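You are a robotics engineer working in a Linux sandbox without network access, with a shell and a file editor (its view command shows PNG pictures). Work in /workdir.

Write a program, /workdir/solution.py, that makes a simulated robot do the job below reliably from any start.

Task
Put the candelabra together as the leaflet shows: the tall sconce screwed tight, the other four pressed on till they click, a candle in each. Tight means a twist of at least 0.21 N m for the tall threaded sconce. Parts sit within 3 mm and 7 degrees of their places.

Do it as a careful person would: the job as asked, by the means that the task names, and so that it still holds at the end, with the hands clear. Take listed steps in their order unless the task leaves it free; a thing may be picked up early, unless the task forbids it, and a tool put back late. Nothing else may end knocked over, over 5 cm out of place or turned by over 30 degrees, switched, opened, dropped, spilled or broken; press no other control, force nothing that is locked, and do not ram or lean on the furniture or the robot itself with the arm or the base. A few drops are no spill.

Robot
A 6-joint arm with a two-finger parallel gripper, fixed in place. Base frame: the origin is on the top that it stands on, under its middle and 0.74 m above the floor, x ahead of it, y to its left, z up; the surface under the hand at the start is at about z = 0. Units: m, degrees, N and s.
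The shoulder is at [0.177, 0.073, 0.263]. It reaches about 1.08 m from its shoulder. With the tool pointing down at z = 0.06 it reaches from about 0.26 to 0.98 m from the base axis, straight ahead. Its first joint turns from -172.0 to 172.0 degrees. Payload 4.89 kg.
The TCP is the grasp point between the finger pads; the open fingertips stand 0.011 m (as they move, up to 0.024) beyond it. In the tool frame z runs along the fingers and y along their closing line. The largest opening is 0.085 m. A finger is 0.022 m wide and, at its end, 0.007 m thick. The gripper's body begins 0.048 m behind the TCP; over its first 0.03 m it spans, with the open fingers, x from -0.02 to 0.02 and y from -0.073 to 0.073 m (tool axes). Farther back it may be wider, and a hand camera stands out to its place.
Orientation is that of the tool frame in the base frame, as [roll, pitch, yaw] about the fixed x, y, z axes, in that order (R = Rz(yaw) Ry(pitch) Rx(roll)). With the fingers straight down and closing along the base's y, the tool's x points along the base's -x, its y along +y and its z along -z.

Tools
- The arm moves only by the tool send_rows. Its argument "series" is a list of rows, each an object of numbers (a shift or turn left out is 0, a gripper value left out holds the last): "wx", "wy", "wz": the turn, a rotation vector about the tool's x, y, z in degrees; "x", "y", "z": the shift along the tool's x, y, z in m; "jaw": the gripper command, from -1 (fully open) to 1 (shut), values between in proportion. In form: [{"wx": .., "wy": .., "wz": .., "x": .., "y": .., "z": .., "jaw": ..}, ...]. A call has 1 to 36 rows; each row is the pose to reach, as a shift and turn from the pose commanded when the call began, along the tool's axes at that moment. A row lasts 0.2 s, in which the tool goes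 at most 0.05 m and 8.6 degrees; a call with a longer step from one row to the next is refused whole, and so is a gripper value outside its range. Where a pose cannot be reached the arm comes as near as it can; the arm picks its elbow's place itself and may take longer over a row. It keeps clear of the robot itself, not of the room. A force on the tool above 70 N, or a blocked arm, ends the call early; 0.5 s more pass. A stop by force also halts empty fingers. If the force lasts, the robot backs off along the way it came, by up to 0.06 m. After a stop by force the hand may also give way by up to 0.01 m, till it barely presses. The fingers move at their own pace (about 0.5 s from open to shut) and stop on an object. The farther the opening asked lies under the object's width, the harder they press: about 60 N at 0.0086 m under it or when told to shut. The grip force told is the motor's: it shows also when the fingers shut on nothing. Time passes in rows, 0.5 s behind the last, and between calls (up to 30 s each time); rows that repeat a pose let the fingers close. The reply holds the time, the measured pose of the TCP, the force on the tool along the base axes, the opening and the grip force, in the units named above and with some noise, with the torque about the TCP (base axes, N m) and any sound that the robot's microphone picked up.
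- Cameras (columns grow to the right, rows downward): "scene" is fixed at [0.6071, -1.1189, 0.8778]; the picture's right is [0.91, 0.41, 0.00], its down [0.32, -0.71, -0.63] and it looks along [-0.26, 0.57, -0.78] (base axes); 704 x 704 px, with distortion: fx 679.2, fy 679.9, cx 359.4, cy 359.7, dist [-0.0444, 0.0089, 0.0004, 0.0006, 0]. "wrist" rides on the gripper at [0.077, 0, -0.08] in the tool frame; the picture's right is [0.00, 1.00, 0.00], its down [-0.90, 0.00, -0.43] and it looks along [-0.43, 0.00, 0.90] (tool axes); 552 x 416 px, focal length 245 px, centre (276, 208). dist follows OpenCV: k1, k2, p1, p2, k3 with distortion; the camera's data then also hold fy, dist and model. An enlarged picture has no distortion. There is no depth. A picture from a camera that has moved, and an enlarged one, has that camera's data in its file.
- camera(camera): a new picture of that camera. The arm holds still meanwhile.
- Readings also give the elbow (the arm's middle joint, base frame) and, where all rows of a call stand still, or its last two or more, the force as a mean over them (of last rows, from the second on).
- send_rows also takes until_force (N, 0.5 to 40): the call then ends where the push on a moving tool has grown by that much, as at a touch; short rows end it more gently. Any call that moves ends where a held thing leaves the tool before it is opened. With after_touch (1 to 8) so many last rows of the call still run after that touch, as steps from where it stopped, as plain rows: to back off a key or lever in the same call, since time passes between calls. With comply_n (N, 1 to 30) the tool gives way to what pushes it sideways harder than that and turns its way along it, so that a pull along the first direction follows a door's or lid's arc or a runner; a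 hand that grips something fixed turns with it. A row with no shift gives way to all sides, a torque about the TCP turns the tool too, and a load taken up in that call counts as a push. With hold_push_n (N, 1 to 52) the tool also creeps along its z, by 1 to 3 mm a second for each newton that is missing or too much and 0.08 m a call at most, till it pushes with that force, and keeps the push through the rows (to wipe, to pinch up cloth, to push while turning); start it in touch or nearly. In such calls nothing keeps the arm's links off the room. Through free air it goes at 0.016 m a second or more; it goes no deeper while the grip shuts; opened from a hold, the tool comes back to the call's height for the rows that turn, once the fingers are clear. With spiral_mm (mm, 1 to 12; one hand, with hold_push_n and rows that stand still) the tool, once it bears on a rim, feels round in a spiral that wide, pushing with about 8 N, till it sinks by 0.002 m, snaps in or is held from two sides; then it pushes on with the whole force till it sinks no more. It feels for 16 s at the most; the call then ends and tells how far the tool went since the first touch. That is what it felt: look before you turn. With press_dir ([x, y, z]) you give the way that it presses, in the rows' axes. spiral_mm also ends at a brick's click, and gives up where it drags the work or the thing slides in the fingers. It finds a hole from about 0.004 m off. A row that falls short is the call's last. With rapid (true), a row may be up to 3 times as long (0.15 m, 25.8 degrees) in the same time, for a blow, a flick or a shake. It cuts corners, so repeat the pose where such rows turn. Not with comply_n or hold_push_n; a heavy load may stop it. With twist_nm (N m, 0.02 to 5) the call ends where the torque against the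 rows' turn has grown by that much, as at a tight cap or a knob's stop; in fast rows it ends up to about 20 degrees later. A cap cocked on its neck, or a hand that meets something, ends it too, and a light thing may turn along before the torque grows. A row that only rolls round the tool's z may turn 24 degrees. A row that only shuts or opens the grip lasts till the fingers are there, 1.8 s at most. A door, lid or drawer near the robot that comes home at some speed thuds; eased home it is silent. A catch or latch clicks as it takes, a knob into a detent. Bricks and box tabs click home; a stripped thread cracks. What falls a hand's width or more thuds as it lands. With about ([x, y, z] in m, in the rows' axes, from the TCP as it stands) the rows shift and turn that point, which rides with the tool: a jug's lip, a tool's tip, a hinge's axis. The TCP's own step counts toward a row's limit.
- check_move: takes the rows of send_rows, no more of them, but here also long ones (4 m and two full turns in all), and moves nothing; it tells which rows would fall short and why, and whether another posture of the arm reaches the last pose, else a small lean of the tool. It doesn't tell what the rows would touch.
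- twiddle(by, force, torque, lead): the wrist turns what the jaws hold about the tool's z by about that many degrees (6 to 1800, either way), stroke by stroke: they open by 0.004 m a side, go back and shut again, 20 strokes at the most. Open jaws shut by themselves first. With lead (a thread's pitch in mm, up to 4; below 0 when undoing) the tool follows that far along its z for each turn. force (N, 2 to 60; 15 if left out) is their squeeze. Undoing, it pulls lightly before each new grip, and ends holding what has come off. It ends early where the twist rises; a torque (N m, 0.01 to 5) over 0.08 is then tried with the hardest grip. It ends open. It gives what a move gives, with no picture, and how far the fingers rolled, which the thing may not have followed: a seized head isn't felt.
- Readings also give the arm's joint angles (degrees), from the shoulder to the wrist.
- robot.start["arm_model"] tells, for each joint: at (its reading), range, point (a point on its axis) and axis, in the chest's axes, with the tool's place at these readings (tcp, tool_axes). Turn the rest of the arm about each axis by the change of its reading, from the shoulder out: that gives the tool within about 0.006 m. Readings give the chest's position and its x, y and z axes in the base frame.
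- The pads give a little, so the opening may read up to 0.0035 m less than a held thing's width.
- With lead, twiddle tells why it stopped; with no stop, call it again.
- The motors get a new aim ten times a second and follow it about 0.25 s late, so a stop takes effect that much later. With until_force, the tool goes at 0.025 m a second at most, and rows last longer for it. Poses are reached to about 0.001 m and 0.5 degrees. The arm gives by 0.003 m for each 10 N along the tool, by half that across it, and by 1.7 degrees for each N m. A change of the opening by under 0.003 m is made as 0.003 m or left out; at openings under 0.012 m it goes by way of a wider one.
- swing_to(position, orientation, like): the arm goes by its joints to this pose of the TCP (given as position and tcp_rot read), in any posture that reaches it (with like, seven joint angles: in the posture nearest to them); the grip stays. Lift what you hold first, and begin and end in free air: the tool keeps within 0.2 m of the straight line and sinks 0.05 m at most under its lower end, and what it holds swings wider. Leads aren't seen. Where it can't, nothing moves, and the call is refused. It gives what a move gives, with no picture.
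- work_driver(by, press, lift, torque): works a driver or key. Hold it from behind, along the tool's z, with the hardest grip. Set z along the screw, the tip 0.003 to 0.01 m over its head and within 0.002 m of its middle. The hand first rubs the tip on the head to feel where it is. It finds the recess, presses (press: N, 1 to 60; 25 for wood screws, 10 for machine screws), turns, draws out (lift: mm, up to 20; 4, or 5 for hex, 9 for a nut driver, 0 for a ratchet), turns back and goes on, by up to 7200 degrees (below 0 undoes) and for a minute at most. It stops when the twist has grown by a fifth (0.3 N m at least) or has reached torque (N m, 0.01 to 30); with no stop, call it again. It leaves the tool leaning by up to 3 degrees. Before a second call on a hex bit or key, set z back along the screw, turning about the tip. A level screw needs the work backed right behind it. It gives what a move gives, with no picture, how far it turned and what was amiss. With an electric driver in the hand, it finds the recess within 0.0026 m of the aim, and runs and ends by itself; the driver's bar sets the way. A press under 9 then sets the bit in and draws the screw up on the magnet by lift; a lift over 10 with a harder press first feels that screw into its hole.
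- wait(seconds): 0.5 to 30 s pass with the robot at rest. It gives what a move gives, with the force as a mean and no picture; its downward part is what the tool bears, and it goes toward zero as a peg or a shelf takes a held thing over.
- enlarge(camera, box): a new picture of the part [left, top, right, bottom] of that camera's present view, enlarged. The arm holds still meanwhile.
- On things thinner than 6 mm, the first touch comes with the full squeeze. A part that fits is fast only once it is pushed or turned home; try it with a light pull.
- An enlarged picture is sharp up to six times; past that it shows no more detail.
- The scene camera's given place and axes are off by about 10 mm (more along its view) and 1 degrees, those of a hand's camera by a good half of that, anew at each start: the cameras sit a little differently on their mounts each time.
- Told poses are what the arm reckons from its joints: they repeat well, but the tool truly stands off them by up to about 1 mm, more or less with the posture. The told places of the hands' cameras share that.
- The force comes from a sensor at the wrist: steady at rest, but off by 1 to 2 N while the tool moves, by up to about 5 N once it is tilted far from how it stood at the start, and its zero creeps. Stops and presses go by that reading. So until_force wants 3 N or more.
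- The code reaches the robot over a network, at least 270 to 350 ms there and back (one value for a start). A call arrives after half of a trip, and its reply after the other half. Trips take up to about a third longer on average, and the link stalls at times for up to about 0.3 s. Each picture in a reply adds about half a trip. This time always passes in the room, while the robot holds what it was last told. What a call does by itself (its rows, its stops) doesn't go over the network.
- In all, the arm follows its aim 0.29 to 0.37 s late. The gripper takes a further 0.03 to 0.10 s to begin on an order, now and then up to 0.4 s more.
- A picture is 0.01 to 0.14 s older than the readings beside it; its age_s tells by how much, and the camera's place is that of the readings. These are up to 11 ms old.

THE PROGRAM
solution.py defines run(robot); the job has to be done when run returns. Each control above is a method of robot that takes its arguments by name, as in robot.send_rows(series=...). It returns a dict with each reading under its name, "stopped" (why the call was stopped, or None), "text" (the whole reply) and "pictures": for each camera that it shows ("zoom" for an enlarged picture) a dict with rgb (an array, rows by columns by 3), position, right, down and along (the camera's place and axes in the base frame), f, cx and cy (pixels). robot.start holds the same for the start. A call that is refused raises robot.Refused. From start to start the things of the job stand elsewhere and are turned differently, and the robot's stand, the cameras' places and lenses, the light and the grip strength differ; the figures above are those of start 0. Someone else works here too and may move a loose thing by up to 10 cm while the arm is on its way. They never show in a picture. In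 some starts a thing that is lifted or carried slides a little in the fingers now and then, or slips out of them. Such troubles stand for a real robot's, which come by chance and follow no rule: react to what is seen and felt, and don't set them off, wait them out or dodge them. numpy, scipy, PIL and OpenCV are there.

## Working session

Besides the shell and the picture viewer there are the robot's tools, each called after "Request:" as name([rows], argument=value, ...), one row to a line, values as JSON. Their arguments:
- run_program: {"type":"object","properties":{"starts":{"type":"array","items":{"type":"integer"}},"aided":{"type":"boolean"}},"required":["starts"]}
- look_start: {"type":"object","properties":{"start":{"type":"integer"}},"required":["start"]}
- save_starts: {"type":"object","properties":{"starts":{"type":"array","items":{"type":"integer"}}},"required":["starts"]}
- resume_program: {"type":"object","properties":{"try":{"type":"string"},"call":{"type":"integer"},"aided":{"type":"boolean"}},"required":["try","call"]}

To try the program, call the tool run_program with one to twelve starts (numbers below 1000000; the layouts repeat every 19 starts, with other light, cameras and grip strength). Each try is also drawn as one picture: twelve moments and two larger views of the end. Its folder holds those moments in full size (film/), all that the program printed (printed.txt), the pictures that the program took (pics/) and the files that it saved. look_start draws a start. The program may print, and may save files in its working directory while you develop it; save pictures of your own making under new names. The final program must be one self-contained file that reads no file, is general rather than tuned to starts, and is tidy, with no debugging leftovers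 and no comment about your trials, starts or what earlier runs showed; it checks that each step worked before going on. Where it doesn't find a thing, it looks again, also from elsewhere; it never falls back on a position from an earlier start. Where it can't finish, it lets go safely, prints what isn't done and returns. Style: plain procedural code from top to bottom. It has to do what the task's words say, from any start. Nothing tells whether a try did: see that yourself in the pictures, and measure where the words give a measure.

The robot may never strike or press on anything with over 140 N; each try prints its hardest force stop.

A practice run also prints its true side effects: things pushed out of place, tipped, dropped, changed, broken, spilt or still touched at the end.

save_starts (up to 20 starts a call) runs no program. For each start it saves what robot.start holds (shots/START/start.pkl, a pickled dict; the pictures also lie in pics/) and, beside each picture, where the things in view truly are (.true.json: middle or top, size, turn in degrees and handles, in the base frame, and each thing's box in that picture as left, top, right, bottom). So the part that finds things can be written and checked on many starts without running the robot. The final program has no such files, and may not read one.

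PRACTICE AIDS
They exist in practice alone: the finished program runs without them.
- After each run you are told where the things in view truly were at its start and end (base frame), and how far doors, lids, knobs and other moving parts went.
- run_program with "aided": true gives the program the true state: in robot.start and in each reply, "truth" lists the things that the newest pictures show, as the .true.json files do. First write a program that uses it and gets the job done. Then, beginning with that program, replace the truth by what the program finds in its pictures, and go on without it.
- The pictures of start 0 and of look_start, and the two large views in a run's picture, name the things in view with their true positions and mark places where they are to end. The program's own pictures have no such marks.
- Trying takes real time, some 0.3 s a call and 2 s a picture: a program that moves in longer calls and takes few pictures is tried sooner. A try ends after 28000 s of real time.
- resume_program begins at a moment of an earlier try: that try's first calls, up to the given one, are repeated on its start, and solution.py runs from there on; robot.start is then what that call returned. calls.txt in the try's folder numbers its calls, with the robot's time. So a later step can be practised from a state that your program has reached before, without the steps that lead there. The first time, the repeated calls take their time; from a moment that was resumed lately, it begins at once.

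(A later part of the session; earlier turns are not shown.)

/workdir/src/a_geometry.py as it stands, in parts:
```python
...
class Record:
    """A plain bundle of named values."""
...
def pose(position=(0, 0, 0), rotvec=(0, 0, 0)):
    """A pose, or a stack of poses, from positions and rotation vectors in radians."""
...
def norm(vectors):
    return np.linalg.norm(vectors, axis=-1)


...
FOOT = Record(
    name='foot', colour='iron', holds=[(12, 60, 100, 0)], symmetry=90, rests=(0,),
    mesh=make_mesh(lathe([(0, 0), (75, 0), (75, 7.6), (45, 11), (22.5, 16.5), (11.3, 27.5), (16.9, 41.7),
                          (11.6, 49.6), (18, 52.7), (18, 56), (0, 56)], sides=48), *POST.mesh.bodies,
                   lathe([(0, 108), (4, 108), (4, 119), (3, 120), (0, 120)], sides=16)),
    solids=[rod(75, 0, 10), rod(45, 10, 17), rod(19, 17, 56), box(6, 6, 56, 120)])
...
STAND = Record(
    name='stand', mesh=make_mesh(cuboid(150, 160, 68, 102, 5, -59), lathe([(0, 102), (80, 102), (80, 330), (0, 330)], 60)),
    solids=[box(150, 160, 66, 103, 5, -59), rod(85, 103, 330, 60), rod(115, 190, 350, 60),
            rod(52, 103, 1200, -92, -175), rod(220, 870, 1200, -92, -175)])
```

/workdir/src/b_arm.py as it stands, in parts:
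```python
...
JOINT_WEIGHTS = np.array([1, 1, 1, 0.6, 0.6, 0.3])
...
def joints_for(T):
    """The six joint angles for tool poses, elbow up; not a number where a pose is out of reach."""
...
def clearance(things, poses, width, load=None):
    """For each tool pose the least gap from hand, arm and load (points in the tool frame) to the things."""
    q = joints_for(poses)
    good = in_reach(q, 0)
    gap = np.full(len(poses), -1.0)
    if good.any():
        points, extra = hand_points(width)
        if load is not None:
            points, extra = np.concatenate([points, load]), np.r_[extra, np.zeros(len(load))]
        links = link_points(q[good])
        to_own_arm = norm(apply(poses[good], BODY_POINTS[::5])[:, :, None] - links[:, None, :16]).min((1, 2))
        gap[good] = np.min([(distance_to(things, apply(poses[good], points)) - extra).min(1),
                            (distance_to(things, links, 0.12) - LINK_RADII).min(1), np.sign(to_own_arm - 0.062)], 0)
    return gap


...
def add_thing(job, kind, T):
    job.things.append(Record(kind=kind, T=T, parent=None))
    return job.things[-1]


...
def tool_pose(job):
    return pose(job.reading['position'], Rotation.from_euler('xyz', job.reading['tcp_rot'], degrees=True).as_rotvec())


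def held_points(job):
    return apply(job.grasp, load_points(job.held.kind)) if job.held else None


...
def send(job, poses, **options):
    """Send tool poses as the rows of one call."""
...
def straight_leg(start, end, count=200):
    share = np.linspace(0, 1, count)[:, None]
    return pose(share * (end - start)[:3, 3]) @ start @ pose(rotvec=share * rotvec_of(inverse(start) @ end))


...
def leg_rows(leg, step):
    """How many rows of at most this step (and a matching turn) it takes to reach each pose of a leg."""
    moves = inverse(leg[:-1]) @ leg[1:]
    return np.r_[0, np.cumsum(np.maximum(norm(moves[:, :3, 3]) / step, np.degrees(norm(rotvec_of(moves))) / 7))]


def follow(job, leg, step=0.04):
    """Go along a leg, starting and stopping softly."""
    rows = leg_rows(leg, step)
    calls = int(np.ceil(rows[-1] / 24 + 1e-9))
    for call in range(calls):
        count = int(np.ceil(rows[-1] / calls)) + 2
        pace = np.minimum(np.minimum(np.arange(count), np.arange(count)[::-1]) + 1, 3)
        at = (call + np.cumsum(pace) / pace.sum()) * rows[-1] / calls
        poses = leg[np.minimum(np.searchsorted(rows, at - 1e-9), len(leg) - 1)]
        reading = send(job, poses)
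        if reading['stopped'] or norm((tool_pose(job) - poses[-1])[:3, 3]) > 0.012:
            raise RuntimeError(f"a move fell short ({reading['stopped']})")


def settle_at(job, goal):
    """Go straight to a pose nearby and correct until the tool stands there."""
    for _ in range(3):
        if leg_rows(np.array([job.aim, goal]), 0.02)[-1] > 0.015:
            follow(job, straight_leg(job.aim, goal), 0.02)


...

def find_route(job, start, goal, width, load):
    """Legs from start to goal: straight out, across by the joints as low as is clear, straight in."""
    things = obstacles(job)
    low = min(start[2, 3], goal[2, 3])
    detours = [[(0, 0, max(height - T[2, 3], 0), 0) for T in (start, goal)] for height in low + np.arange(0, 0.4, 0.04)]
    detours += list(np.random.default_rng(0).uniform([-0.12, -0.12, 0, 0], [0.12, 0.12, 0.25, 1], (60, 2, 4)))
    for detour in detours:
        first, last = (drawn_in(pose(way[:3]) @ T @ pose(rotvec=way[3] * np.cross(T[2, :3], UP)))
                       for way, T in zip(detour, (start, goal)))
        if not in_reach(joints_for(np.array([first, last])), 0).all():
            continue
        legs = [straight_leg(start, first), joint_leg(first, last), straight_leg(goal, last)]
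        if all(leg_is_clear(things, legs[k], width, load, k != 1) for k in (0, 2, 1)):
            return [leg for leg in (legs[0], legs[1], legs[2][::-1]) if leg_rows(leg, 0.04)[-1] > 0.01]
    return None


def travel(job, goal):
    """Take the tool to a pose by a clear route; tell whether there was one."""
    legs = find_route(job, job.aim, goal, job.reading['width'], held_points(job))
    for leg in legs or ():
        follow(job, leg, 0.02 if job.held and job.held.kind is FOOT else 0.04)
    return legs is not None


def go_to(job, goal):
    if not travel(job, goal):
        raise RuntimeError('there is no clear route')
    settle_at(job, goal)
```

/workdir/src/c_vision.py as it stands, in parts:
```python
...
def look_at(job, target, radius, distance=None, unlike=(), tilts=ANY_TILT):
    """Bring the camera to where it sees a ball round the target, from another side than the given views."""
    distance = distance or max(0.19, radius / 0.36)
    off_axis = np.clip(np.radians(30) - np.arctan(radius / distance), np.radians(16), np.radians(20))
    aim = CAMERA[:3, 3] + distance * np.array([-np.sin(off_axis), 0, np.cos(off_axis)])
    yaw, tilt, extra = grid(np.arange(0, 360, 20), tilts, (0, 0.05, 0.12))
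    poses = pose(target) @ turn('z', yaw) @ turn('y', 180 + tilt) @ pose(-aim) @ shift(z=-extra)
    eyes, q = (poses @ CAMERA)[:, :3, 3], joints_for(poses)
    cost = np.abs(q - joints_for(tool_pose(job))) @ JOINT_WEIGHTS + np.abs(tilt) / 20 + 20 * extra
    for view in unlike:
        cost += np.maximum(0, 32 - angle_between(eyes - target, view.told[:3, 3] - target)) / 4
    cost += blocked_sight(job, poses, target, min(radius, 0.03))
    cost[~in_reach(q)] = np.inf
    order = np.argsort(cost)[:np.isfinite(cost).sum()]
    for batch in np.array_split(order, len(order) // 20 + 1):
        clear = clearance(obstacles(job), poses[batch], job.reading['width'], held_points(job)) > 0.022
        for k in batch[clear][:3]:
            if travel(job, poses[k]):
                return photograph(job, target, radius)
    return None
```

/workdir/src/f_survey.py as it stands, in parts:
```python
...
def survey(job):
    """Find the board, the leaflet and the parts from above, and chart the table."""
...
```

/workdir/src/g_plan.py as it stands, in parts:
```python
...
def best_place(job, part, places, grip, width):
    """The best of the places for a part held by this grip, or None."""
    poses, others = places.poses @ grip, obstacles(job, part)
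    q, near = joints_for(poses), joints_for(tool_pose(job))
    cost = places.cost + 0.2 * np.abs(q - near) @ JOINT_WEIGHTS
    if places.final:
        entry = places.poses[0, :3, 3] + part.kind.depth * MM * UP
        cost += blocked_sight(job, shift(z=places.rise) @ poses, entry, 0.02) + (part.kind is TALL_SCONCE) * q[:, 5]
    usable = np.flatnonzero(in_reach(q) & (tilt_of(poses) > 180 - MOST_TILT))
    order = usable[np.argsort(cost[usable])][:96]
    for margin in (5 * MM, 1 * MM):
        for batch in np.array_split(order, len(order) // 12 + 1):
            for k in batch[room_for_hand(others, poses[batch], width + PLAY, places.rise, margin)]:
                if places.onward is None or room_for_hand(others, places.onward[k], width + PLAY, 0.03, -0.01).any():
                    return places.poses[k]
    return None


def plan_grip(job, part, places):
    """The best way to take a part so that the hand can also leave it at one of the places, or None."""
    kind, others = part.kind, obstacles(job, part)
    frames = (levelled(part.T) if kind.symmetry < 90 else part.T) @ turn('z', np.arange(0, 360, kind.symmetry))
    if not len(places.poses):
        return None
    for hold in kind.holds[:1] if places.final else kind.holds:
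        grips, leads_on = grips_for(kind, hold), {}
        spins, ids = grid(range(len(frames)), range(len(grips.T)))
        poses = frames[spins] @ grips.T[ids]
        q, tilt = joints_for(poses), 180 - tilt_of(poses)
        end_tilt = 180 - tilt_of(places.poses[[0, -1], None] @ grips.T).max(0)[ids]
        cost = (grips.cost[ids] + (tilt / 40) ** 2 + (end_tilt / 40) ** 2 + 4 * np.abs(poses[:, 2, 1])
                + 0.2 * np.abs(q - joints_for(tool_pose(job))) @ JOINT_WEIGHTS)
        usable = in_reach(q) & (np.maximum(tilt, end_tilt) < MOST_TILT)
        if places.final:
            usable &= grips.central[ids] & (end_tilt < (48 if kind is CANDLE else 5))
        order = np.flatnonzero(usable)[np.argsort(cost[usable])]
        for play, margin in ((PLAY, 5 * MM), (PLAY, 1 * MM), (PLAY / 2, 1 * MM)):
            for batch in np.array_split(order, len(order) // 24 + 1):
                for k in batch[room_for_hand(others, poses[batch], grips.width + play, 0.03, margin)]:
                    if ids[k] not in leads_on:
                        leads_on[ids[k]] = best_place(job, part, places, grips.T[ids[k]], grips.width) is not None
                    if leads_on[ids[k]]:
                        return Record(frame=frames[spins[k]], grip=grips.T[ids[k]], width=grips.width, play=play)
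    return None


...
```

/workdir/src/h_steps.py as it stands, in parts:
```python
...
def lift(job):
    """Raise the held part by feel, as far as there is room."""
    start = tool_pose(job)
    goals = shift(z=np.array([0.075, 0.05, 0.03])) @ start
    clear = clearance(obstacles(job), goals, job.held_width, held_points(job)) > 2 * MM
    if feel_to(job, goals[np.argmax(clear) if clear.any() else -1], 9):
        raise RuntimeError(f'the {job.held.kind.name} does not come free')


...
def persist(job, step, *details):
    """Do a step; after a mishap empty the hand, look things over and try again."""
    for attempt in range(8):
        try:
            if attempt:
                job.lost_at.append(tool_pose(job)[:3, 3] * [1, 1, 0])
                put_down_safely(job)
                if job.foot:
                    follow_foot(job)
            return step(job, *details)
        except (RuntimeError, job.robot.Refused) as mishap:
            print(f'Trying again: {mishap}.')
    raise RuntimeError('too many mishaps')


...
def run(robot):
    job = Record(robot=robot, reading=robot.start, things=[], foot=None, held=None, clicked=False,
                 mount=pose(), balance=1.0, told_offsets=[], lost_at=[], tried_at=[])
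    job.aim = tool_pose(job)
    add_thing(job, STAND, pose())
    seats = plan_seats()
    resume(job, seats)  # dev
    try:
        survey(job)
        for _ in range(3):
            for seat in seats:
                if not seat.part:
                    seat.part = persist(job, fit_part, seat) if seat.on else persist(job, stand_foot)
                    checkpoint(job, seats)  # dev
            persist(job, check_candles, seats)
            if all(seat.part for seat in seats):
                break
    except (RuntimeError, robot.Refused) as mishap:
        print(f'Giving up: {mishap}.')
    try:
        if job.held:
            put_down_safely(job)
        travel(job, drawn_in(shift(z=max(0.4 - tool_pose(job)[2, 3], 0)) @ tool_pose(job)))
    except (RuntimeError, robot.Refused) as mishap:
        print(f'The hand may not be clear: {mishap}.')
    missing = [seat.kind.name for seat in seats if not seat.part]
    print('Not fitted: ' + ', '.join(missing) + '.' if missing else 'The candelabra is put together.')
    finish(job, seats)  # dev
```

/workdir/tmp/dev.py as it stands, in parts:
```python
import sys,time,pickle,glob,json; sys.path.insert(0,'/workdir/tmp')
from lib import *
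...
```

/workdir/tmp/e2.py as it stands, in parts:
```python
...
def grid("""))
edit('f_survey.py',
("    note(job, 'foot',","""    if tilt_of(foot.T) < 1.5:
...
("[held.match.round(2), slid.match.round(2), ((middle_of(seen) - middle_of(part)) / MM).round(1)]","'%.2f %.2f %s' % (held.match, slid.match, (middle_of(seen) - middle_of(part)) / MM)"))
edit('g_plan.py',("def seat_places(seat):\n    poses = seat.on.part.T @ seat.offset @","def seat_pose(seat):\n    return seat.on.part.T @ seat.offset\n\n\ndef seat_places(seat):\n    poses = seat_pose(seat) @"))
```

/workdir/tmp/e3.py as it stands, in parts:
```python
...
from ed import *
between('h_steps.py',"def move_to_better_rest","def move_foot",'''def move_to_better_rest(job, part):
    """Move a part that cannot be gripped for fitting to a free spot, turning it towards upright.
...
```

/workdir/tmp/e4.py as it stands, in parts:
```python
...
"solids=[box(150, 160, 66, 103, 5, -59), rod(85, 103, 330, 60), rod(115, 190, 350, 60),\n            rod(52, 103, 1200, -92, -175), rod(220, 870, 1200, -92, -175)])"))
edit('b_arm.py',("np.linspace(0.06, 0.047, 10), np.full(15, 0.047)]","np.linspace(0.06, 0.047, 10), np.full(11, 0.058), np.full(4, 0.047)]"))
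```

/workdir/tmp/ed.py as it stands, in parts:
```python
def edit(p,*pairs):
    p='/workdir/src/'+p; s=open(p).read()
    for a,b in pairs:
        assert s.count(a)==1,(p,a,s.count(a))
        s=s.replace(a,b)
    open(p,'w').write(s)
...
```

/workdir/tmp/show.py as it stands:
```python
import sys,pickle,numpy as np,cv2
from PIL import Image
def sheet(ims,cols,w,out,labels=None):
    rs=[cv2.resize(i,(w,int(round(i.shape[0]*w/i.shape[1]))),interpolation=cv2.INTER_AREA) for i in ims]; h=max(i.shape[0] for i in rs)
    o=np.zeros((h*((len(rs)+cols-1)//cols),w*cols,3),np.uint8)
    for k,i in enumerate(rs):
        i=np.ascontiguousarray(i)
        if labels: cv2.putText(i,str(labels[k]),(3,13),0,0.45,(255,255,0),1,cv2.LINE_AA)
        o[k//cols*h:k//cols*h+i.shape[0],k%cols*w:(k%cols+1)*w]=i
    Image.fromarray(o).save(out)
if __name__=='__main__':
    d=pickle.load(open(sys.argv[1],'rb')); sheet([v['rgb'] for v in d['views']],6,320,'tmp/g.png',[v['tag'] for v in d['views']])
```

```bash
cd /workdir && cat > tmp/e10.py <<'EOF'
import sys; sys.path.insert(0,'/workdir/tmp')
from ed import *
edit('b_arm.py',
('''    """Go along a leg, starting and stopping softly."""''','''    """Go along a leg, starting and stopping softly; tell whether the arm reached its end."""'''),
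('''        reading = send(job, poses)
        if reading['stopped'] or norm((tool_pose(job) - poses[-1])[:3, 3]) > 0.012:
            raise RuntimeError(f"a move fell short ({reading['stopped']})")
''','''        if send(job, poses)['stopped']:
            raise RuntimeError(f"a move was stopped ({job.reading['stopped']})")
        if norm((tool_pose(job) - poses[-1])[:3, 3]) > 0.012:
            return False
    return True
'''),
('''        if leg_rows(np.array([job.aim, goal]), 0.02)[-1] > 0.015:
            follow(job, straight_leg(job.aim, goal), 0.02)
''','''        if leg_rows(np.array([job.aim, goal]), 0.02)[-1] > 0.015 and not follow(job, straight_leg(job.aim, goal), 0.02):
            raise RuntimeError('a pose is out of reach')
'''),
('''def find_route(job, start, goal, width, load):''','''def effort(job, q, weight):
    """A cost for postures: for being far from the present one, and for being near one that led to a mishap."""
    cost = weight * np.abs(q - joints_for(tool_pose(job))) @ JOINT_WEIGHTS
    for shunned in job.shunned:
        cost += 3 * np.fmax(0, 1 - np.abs(q - joints_for(shunned)) @ JOINT_WEIGHTS / 0.7)
    return cost


def find_route(job, start, goal, width, load):'''),
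('''    detours += list(np.random.default_rng(0).uniform([-0.12, -0.12, 0, 0], [0.12, 0.12, 0.25, 1], (60, 2, 4)))
    for detour in detours:
''','''    detours += list(job.dice.uniform([-0.12, -0.12, 0, 0], [0.12, 0.12, 0.25, 1], (60, 2, 4)))
    for detour in detours:
'''),
('''    """Take the tool to a pose by a clear route; tell whether there was one."""
    legs = find_route(job, job.aim, goal, job.reading['width'], held_points(job))
    for leg in legs or ():
        follow(job, leg, 0.02 if job.held and job.held.kind is FOOT else 0.04)
    return legs is not None
''','''    """Take the tool to a pose by a clear route; tell whether it got there."""
    job.goal = goal
    legs = find_route(job, job.aim, goal, job.reading['width'], held_points(job))
    step = 0.02 if job.held and job.held.kind is FOOT else 0.04
    return legs is not None and all(follow(job, leg, step) for leg in legs)
'''),
('''    if not travel(job, goal):
        raise RuntimeError('there is no clear route')''','''    if not travel(job, goal) and not travel(job, goal):
        raise RuntimeError('there is no clear route')'''),
)
edit('c_vision.py',
('''    cost = np.abs(q - joints_for(tool_pose(job))) @ JOINT_WEIGHTS + np.abs(tilt) / 20 + 20 * extra''','''    cost = effort(job, q, 1) + np.abs(tilt) / 20 + 20 * extra'''))
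edit('g_plan.py',
('''    q, near = joints_for(poses), joints_for(tool_pose(job))
    cost = places.cost + 0.2 * np.abs(q - near) @ JOINT_WEIGHTS
''','''    q = joints_for(poses)
    cost = places.cost + effort(job, q, 0.2)
'''),
('''        cost = (grips.cost[ids] + (tilt / 40) ** 2 + (end_tilt / 40) ** 2 + 4 * np.abs(poses[:, 2, 1])
                + 0.2 * np.abs(q - joints_for(tool_pose(job))) @ JOINT_WEIGHTS)
''','''        cost = grips.cost[ids] + (tilt / 40) ** 2 + (end_tilt / 40) ** 2 + 4 * np.abs(poses[:, 2, 1]) + effort(job, q, 0.2)
'''))
edit('f_survey.py',
('''    start = tool_pose(job)
    follow(job, straight_leg(start''','''    job.things, start = [Record(kind=STAND, T=pose(), parent=None)], tool_pose(job)
    follow(job, straight_leg(start'''))
edit('h_steps.py',
('''    for attempt in range(8):
        try:
            if attempt:
''','''    job.shunned = []
    for attempt in range(8):
        try:
            if attempt:
                job.shunned.append(job.goal)
'''),
('''                 mount=pose(), balance=1.0, told_offsets=[], lost_at=[], tried_at=[])
    job.aim = tool_pose(job)
    add_thing(job, STAND, pose())
''','''                 mount=pose(), balance=1.0, told_offsets=[], lost_at=[], tried_at=[], dice=np.random.default_rng(0))
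    job.aim = job.goal = tool_pose(job)
'''),
('''        survey(job)
''','''        persist(job, survey)
'''))
EOF
python3 tmp/e10.py && sh tmp/mk.sh && cat tmp/p1.py && cat tmp/p0.py | head -60
```

```text
from dev import *
import lib
def at(job,T):
    job.reading=dict(position=T[:3,3],tcp_rot=Rotation.from_matrix(T[:3,:3]).as_euler('xyz',degrees=True),width=job.reading['width'],time_s=0)
    if job.held: job.held.T=T@job.grasp
def route(job,T,tag):
    if find_route(job,tool_pose(job),T,job.reading['width'],held_points(job)) is None: LOG.append('NOROUTE '+tag)
    at(job,T)
def take(job,part,plan):
    part.T=plan.frame; job.reading["width"]=plan.width+plan.play
    route(job,part.T@plan.grip@shift(z=-APPROACH),'pre'); at(job,part.T@plan.grip); job.held,job.grasp,job.held_width=part,inverse(plan.grip),plan.width; job.reading['width']=plan.width
    start=tool_pose(job)
    hs=np.array([0.075, 0.05, 0.03]); clear = clearance(obstacles(job), shift(z=hs) @ start, job.held_width, held_points(job)) > 2 * MM
    height=hs[np.argmax(clear) if clear.any() else -1]
    if not clear.any(): LOG.append('NOLIFT')
    if height<0.07: LOG.append('lift%.0f'%(height/MM))
    at(job,shift(z=height)@start)
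    return "t%.0f l%.0f w%.0f+%.0f"%(180-tilt_of(start),180-tilt_of(plan.grip),plan.width/MM,plan.play/MM)
def drop(job,T):
    at(job,T@inverse(job.grasp)); job.held=None; job.reading['width']+=PLAY; at(job,tool_pose(job)@shift(z=-APPROACH))
for s in map(int,sys.argv[1:]):
    flip,s=divmod(s,100); job=loadcal(s)
    if flip: p=first(job,TALL_SCONCE); p.T=p.T@shift(z=0.042)@turn('x',180)
    t0=time.time(); LOG=[]
    job.things=[t for t in job.things if t.kind is not LEAFLET]
    job.table_room,L=pickle.load(open(f'tmp/chart{s}.pkl','rb')); add_thing(job,LEAFLET,L)
    for t in job.things:
        if t.kind is DRIP_SCONCE and t.truth['tilt']>20: t.T=pose([*middle_of(t)[:2],t.truth['foot_top_z'][0]])@rest_poses(DRIP_SCONCE,47,0)
    job.foot=first(job,FOOT); job.reading=dict(width=0.085); at(job,shift(0.5,-0.3,0.4)@turn('y',180)); seats=plan_seats(); seats[0].part=job.foot
    try:
        for k in range(3):
            place,stays=foot_place(job)
            if stays: job.foot.T=place; LOG.append('foot stays'); break
            places = make_places(place @ turn('z', np.arange(0, 360, 90)))
            plan=plan_grip(job,job.foot,places); LOG.append('foot moves %.0f to %s'%(norm((place-job.foot.T)[:3,3])/MM,(place[:3,3]/MM).round())); LOG.append(take(job,job.foot,plan)); drop(job,place)
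        for seat in seats[1:]:
            for k in range(10):
                part=min([p for p in loose_parts(job) if p.kind is seat.kind],key=lambda p:norm(middle_of(p)-job.foot.T[:3,3]))
                t1=time.time(); plan=plan_grip(job,part,seat_places(seat))
                if plan: break
                away = {other: norm((middle_of(other) - middle_of(part))[:2]) for other in loose_parts(job)}
                for part,tilt in [(o,t) for o in sorted(away,key=away.get) if away[o]<0.15 for t in o.kind.rests]:
                    plan=plan_grip(job,part,rest_places(job,part,tilt))
                    if plan: break
                else: raise RuntimeError('no grip '+seat.kind.name)
                d=take(job,part,plan)
                for tilt2 in part.kind.rests:
                    place=best_place(job,part,rest_places(job,part,tilt2),inverse(job.grasp),job.held_width)
                    if place is not None: break
                LOG.append('%s aside(%s ->%d %.1fs)'%(part.kind.name[:5],d,tilt2,time.time()-t1))
                route(job,shift(z=0.03)@place@inverse(job.grasp),'aside'); drop(job,place)
            d=take(job,part,plan)
            if not d.startswith('t0 l0'): LOG.append(part.kind.name[:5]+' '+d)
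            place=best_place(job,part,seat_places(seat),inverse(job.grasp),job.held_width)
            route(job,shift(z=seat.kind.depth*MM+HOVER)@place@inverse(job.grasp),'hover '+part.kind.name); drop(job,place); part.parent=seat.on.part; seat.part=part
    except (RuntimeError,ValueError) as e: LOG.append('FAIL '+str(e)[:40])
    print(s+100*flip,'%.0fs'%(time.time()-t0),'; '.join(LOG),flush=True)
from dev import *
def why(job,part,P,w):
    q=joints_for(P)
    if not in_reach(q): return 'reach '+str(np.degrees(q).round())
    pts,extra=hand_points(w); out=[]
    for t in obstacles(job,part):
        g=(distance_to([t],apply(P,pts))-extra); g0=(distance_to([],apply(P,pts))-extra)
        if g.min()<0.003 and g.min()<g0.min(): out.append('%s %.1f@%s'%(t.kind.name,g.min()/MM,(pts[g.argmin()]/MM).round()))
    if g0.min()<0.003: out.append('table %.1f'%(g0.min()/MM))
    L=link_points(q); g=distance_to(obstacles(job,part),L,0.12)-LINK_RADII
    if g.min()<0.005: out.append('link%d %.1f'%(g.argmin(),g.min()/MM))
    g=norm(apply(P,BODY_POINTS[::5])[:,None]-L[None,:16]).min()-0.06
    if g<0.005: out.append('self %.1f'%(g/MM))
    return ' '.join(out)+' q'+str(np.degrees(q).round())
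def setup(s):
    job=loadcal(s); job.things=[t for t in job.things if t.kind is not LEAFLET]
    job.table_room,L=pickle.load(open(f'tmp/chart{s}.pkl','rb')); add_thing(job,LEAFLET,L); job.foot=first(job,FOOT)
    job.reading=dict(position=[0.5,-0.3,0.3],tcp_rot=[180,0,180],width=0.03); return job
if __name__=='__main__':
  for s in (0,12,15,18):
    job=setup(s); p=first(job,LONG_ARM); g=grips_for(p.kind,p.kind.holds[0]); print(s,middle_of(p),yaw_of(p.T))
    for k in np.flatnonzero((g.lean==0)&g.central)[:1]:
        for spin in (0,180):
            for back in (0,0.075): print('  ',spin,back,why(job,p,p.T@turn('z',spin)@g.T[k]@shift(z=-back),0.032))
  for s in (13,15,17):
    job=setup(s); p=first(job,TALL_SCONCE); g=grips_for(p.kind,p.kind.holds[0]); print(s,middle_of(p)*1000,yaw_of(p.T),'board',apply(inverse(first(job,BOARD).T),middle_of(p))*1000)
    for k in range(1,len(g.T),6):
        for spin in (0,180):
            P=levelled(p.T)@turn('z',spin)@g.T[k]
            if tilt_of(P)>118: print('  ',g.lean[k],spin,round(180-tilt_of(P)),why(job,p,P,0.036))
```

```bash
cd /workdir && cat tmp/dev.py | head -60; grep -n "Record(" tmp/dev.py tmp/nv.py
```

```text
import sys,time,pickle,glob,json; sys.path.insert(0,'/workdir/tmp')
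from lib import *
from show import sheet
np.set_printoptions(suppress=True,precision=2,linewidth=220)
KIND={'iron candelabra foot':FOOT,'long cross arm':LONG_ARM,'short cross arm':SHORT_ARM,'short red candle':CANDLE,'oak spacer bead':BEAD,'drip sconce':DRIP_SCONCE,'tall threaded sconce':TALL_SCONCE,'blue felt board':BOARD,'candelabra leaflet':LEAFLET}
def as_view(v):
    return Record(tag=v['tag'],c=v.get('c'),rgb=v['rgb'],told=v['told'],hand=Record(kind=hand_kind(v['width']),T=v['tool']),f=v['f'],centre=v['centre'],smooth=cv2.GaussianBlur(v['rgb'].astype(np.float32),(0,0),0.9))
def load(s):
    f=sorted(glob.glob(f'/workdir/runs/0[12][019]_start{s}/data.pkl'))[-1]; d=pickle.load(open(f,'rb'))
    views=[as_view(v) for v in d['views']]
    ts=[]
    for grp in (d['truth'],d['tw'],d['tsc']):
        for t in (grp['things'] if isinstance(grp,dict) else grp):
            if not any(u['name']==t['name'] and norm(np.subtract(u['centre'],t['centre']))<0.005 for u in ts): ts.append(t)
    things=[Record(kind=STAND,T=pose())]
    for t in ts:
        k=KIND[t['name']]; R=turn('z',t['yaw'])
        if k is TALL_SCONCE: R=R@turn('y',90)
        T=pose(t['centre'])@R@pose(-k.mesh.middle)
        if k is CANDLE: T[2,3]=0.013
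        if k is BOARD: T[2,3]=0
        things.append(Record(kind=k,T=T,truth=t))
    if not any(t.kind is BOARD for t in things): things.append(Record(kind=BOARD,T=d['B'],truth=None))
    L={9:(0.013,-0.56,90),11:(-0.081,-0.49,92),14:(0.017,-0.489,88),13:(-0.005,-0.434,87),5:(-0.085,-0.483,92),6:(0.037,-0.507,95),15:(0.425,0.399,47)}
    if not any(t.kind is LEAFLET for t in things):
        if s in L: things.append(Record(kind=LEAFLET,T=shift(*L[s][:2])@turn('z',L[s][2]),truth=None))
        else: pass
    for t in things: t.parent=None
    return Record(things=things,mount=pose(),balance=1.0,held=None,foot=None,lost_at=[],tried_at=[],views=views,scene=d['scene'])
def draw(job,view,things,scale=1,mount=None,blockers=None):
    im=cv2.resize(view.rgb,None,fx=scale,fy=scale,interpolation=cv2.INTER_CUBIC)
    for t in things:
        _,uv,_,_=outline(view,view.told@(job.mount if mount is None else mount),t.kind.mesh,t.T,[o for o in things if o is not t] if blockers is None else blockers)
        for u in (uv+0.5)*scale-0.5: cv2.circle(im,(int(u[0]*16),int(u[1]*16)),12,(0,255,0),-1,cv2.LINE_AA,4)
    return im
def first(job,kind): return [t for t in job.things if t.kind is kind][0]
def yaw_of(T): return np.degrees(np.arctan2(T[1,0],T[0,0]))

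def loadcal(s):
    job=load(s); job.mount,first(job,FOOT).T=pickle.load(open('/workdir/tmp/mounts.pkl','rb'))[s]; first(job,TALL_SCONCE).T=pickle.load(open('/workdir/tmp/tall.pkl','rb'))[s]; return job
COL={'felt':(60,90,200),'iron':(255,0,255),'paper':(0,255,255),'brass':(255,255,0),'wax':(255,0,0),'oak':(255,128,0),'bare':(150,150,150)}
def maskim(job,v):
    im=np.zeros_like(v.rgb)
    for k,m in colour_masks(job,v).items():
        if k in COL: im[m]=COL[k]
    return im
def bal(job,s): job.balance=FELT/np.median(pickle.load(open('/workdir/tmp/cols.pkl','rb'))[s,'felt'],0)
tmp/dev.py:7:    return Record(tag=v['tag'],c=v.get('c'),rgb=v['rgb'],told=v['told'],hand=Record(kind=hand_kind(v['width']),T=v['tool']),f=v['f'],centre=v['centre'],smooth=cv2.GaussianBlur(v['rgb'].astype(np.float32),(0,0),0.9))
tmp/dev.py:15:    things=[Record(kind=STAND,T=pose())]
tmp/dev.py:22:        things.append(Record(kind=k,T=T,truth=t))
tmp/dev.py:23:    if not any(t.kind is BOARD for t in things): things.append(Record(kind=BOARD,T=d['B'],truth=None))
tmp/dev.py:26:        if s in L: things.append(Record(kind=LEAFLET,T=shift(*L[s][:2])@turn('z',L[s][2]),truth=None))
tmp/dev.py:29:    return Record(things=things,mount=pose(),balance=1.0,held=None,foot=None,lost_at=[],tried_at=[],views=views,scene=d['scene'])
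tmp/nv.py:7:    return Record(rgb=rgb,told=v['told'],hand=Record(kind=hand_kind(v['width']),T=v['tool']),f=v['f'],centre=v['centre'],smooth=cv2.GaussianBlur(rgb.astype(np.float32),(0,0),0.9))
tmp/nv.py:9:    job=Record(things=[Record(kind=KINDS[k],T=T.copy(),parent=None) for k,T in n['things']],mount=n['mount'],balance=n['balance'],held=None,foot=None,lost_at=[],tried_at=[],views=[nview(v) for v in n['views']])
tmp/nv.py:10:    job.found=Record(kind=KINDS[n['kind']],T=n['T'],parent=None)
```

Request:
run_program(starts=[16], aided=true)

```text
start 16: the program ran to its end; ended at 1509 s after 569 calls; force stops 0; side effects: none; picture: runs/028_start16/film.png
truly, at the start (base frame, m): iron candelabra foot middle [0.43, -0.538, 0.068], turned -106.0 degrees; long cross arm middle [0.212, -0.774, 0.018], turned 90.0 degrees; short red candle middle [0.38, -0.34, 0.068], turned 90.0 degrees; short red candle middle [0.38, -0.28, 0.068], turned 90.0 degrees; short cross arm middle [0.22, -0.319, 0.018], turned 90.0 degrees; short red candle middle [0.381, -0.22, 0.068], turned 90.0 degrees; short red candle middle [0.315, -0.309, 0.068], turned 90.0 degrees; oak spacer bead middle [0.304, -0.687, 0.025], turned 68.0 degrees; short red candle middle [0.315, -0.249, 0.068], turned 90.0 degrees; drip sconce middle [0.298, -0.823, 0.026], turned -134.0 degrees; drip sconce middle [0.377, -0.88, 0.026], turned 90.0 degrees; drip sconce middle [0.432, -0.789, 0.019], turned 38.0 degrees; drip sconce middle [0.378, -0.72, 0.026], turned 90.0 degrees; tall threaded sconce middle [0.452, -0.343, 0.015], turned 7.0 degrees; candelabra leaflet middle [0.017, -0.554, 0.133], turned 91.0 degrees; blue felt board middle [0.294, -0.554, 0.018], turned 90.0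 degrees
truly, at the end (base frame, m): iron candelabra foot middle [0.498, -0.54, 0.06], turned -75.0 degrees; long cross arm middle [0.498, -0.54, 0.064], turned -165.0 degrees; short red candle middle [0.392, -0.568, 0.133], turned 75.0 degrees; short red candle middle [0.604, -0.511, 0.133], turned 91.0 degrees; short cross arm middle [0.499, -0.54, 0.106], turned 104.0 degrees; short red candle middle [0.518, -0.613, 0.175], turned 74.0 degrees; short red candle middle [0.48, -0.467, 0.175], turned 104.0 degrees; oak spacer bead middle [0.499, -0.539, 0.082], turned 93.0 degrees; short red candle middle [0.499, -0.539, 0.184], turned 97.0 degrees; drip sconce middle [0.604, -0.511, 0.083], turned -104.0 degrees; drip sconce middle [0.392, -0.568, 0.083], turned 98.0 degrees; drip sconce middle [0.48, -0.466, 0.125], turned 120.0 degrees; drip sconce middle [0.518, -0.613, 0.125], turned 104.0 degrees; tall threaded sconce middle [0.498, -0.54, 0.129], turned -115.0 degrees; blue felt board middle [0.294, -0.554, 0.018], turned 90.0 degrees
Trying again: the tall sconce slipped out of the fingers.
The candelabra is put together.
time 1508 calls 569 cpu 80
```

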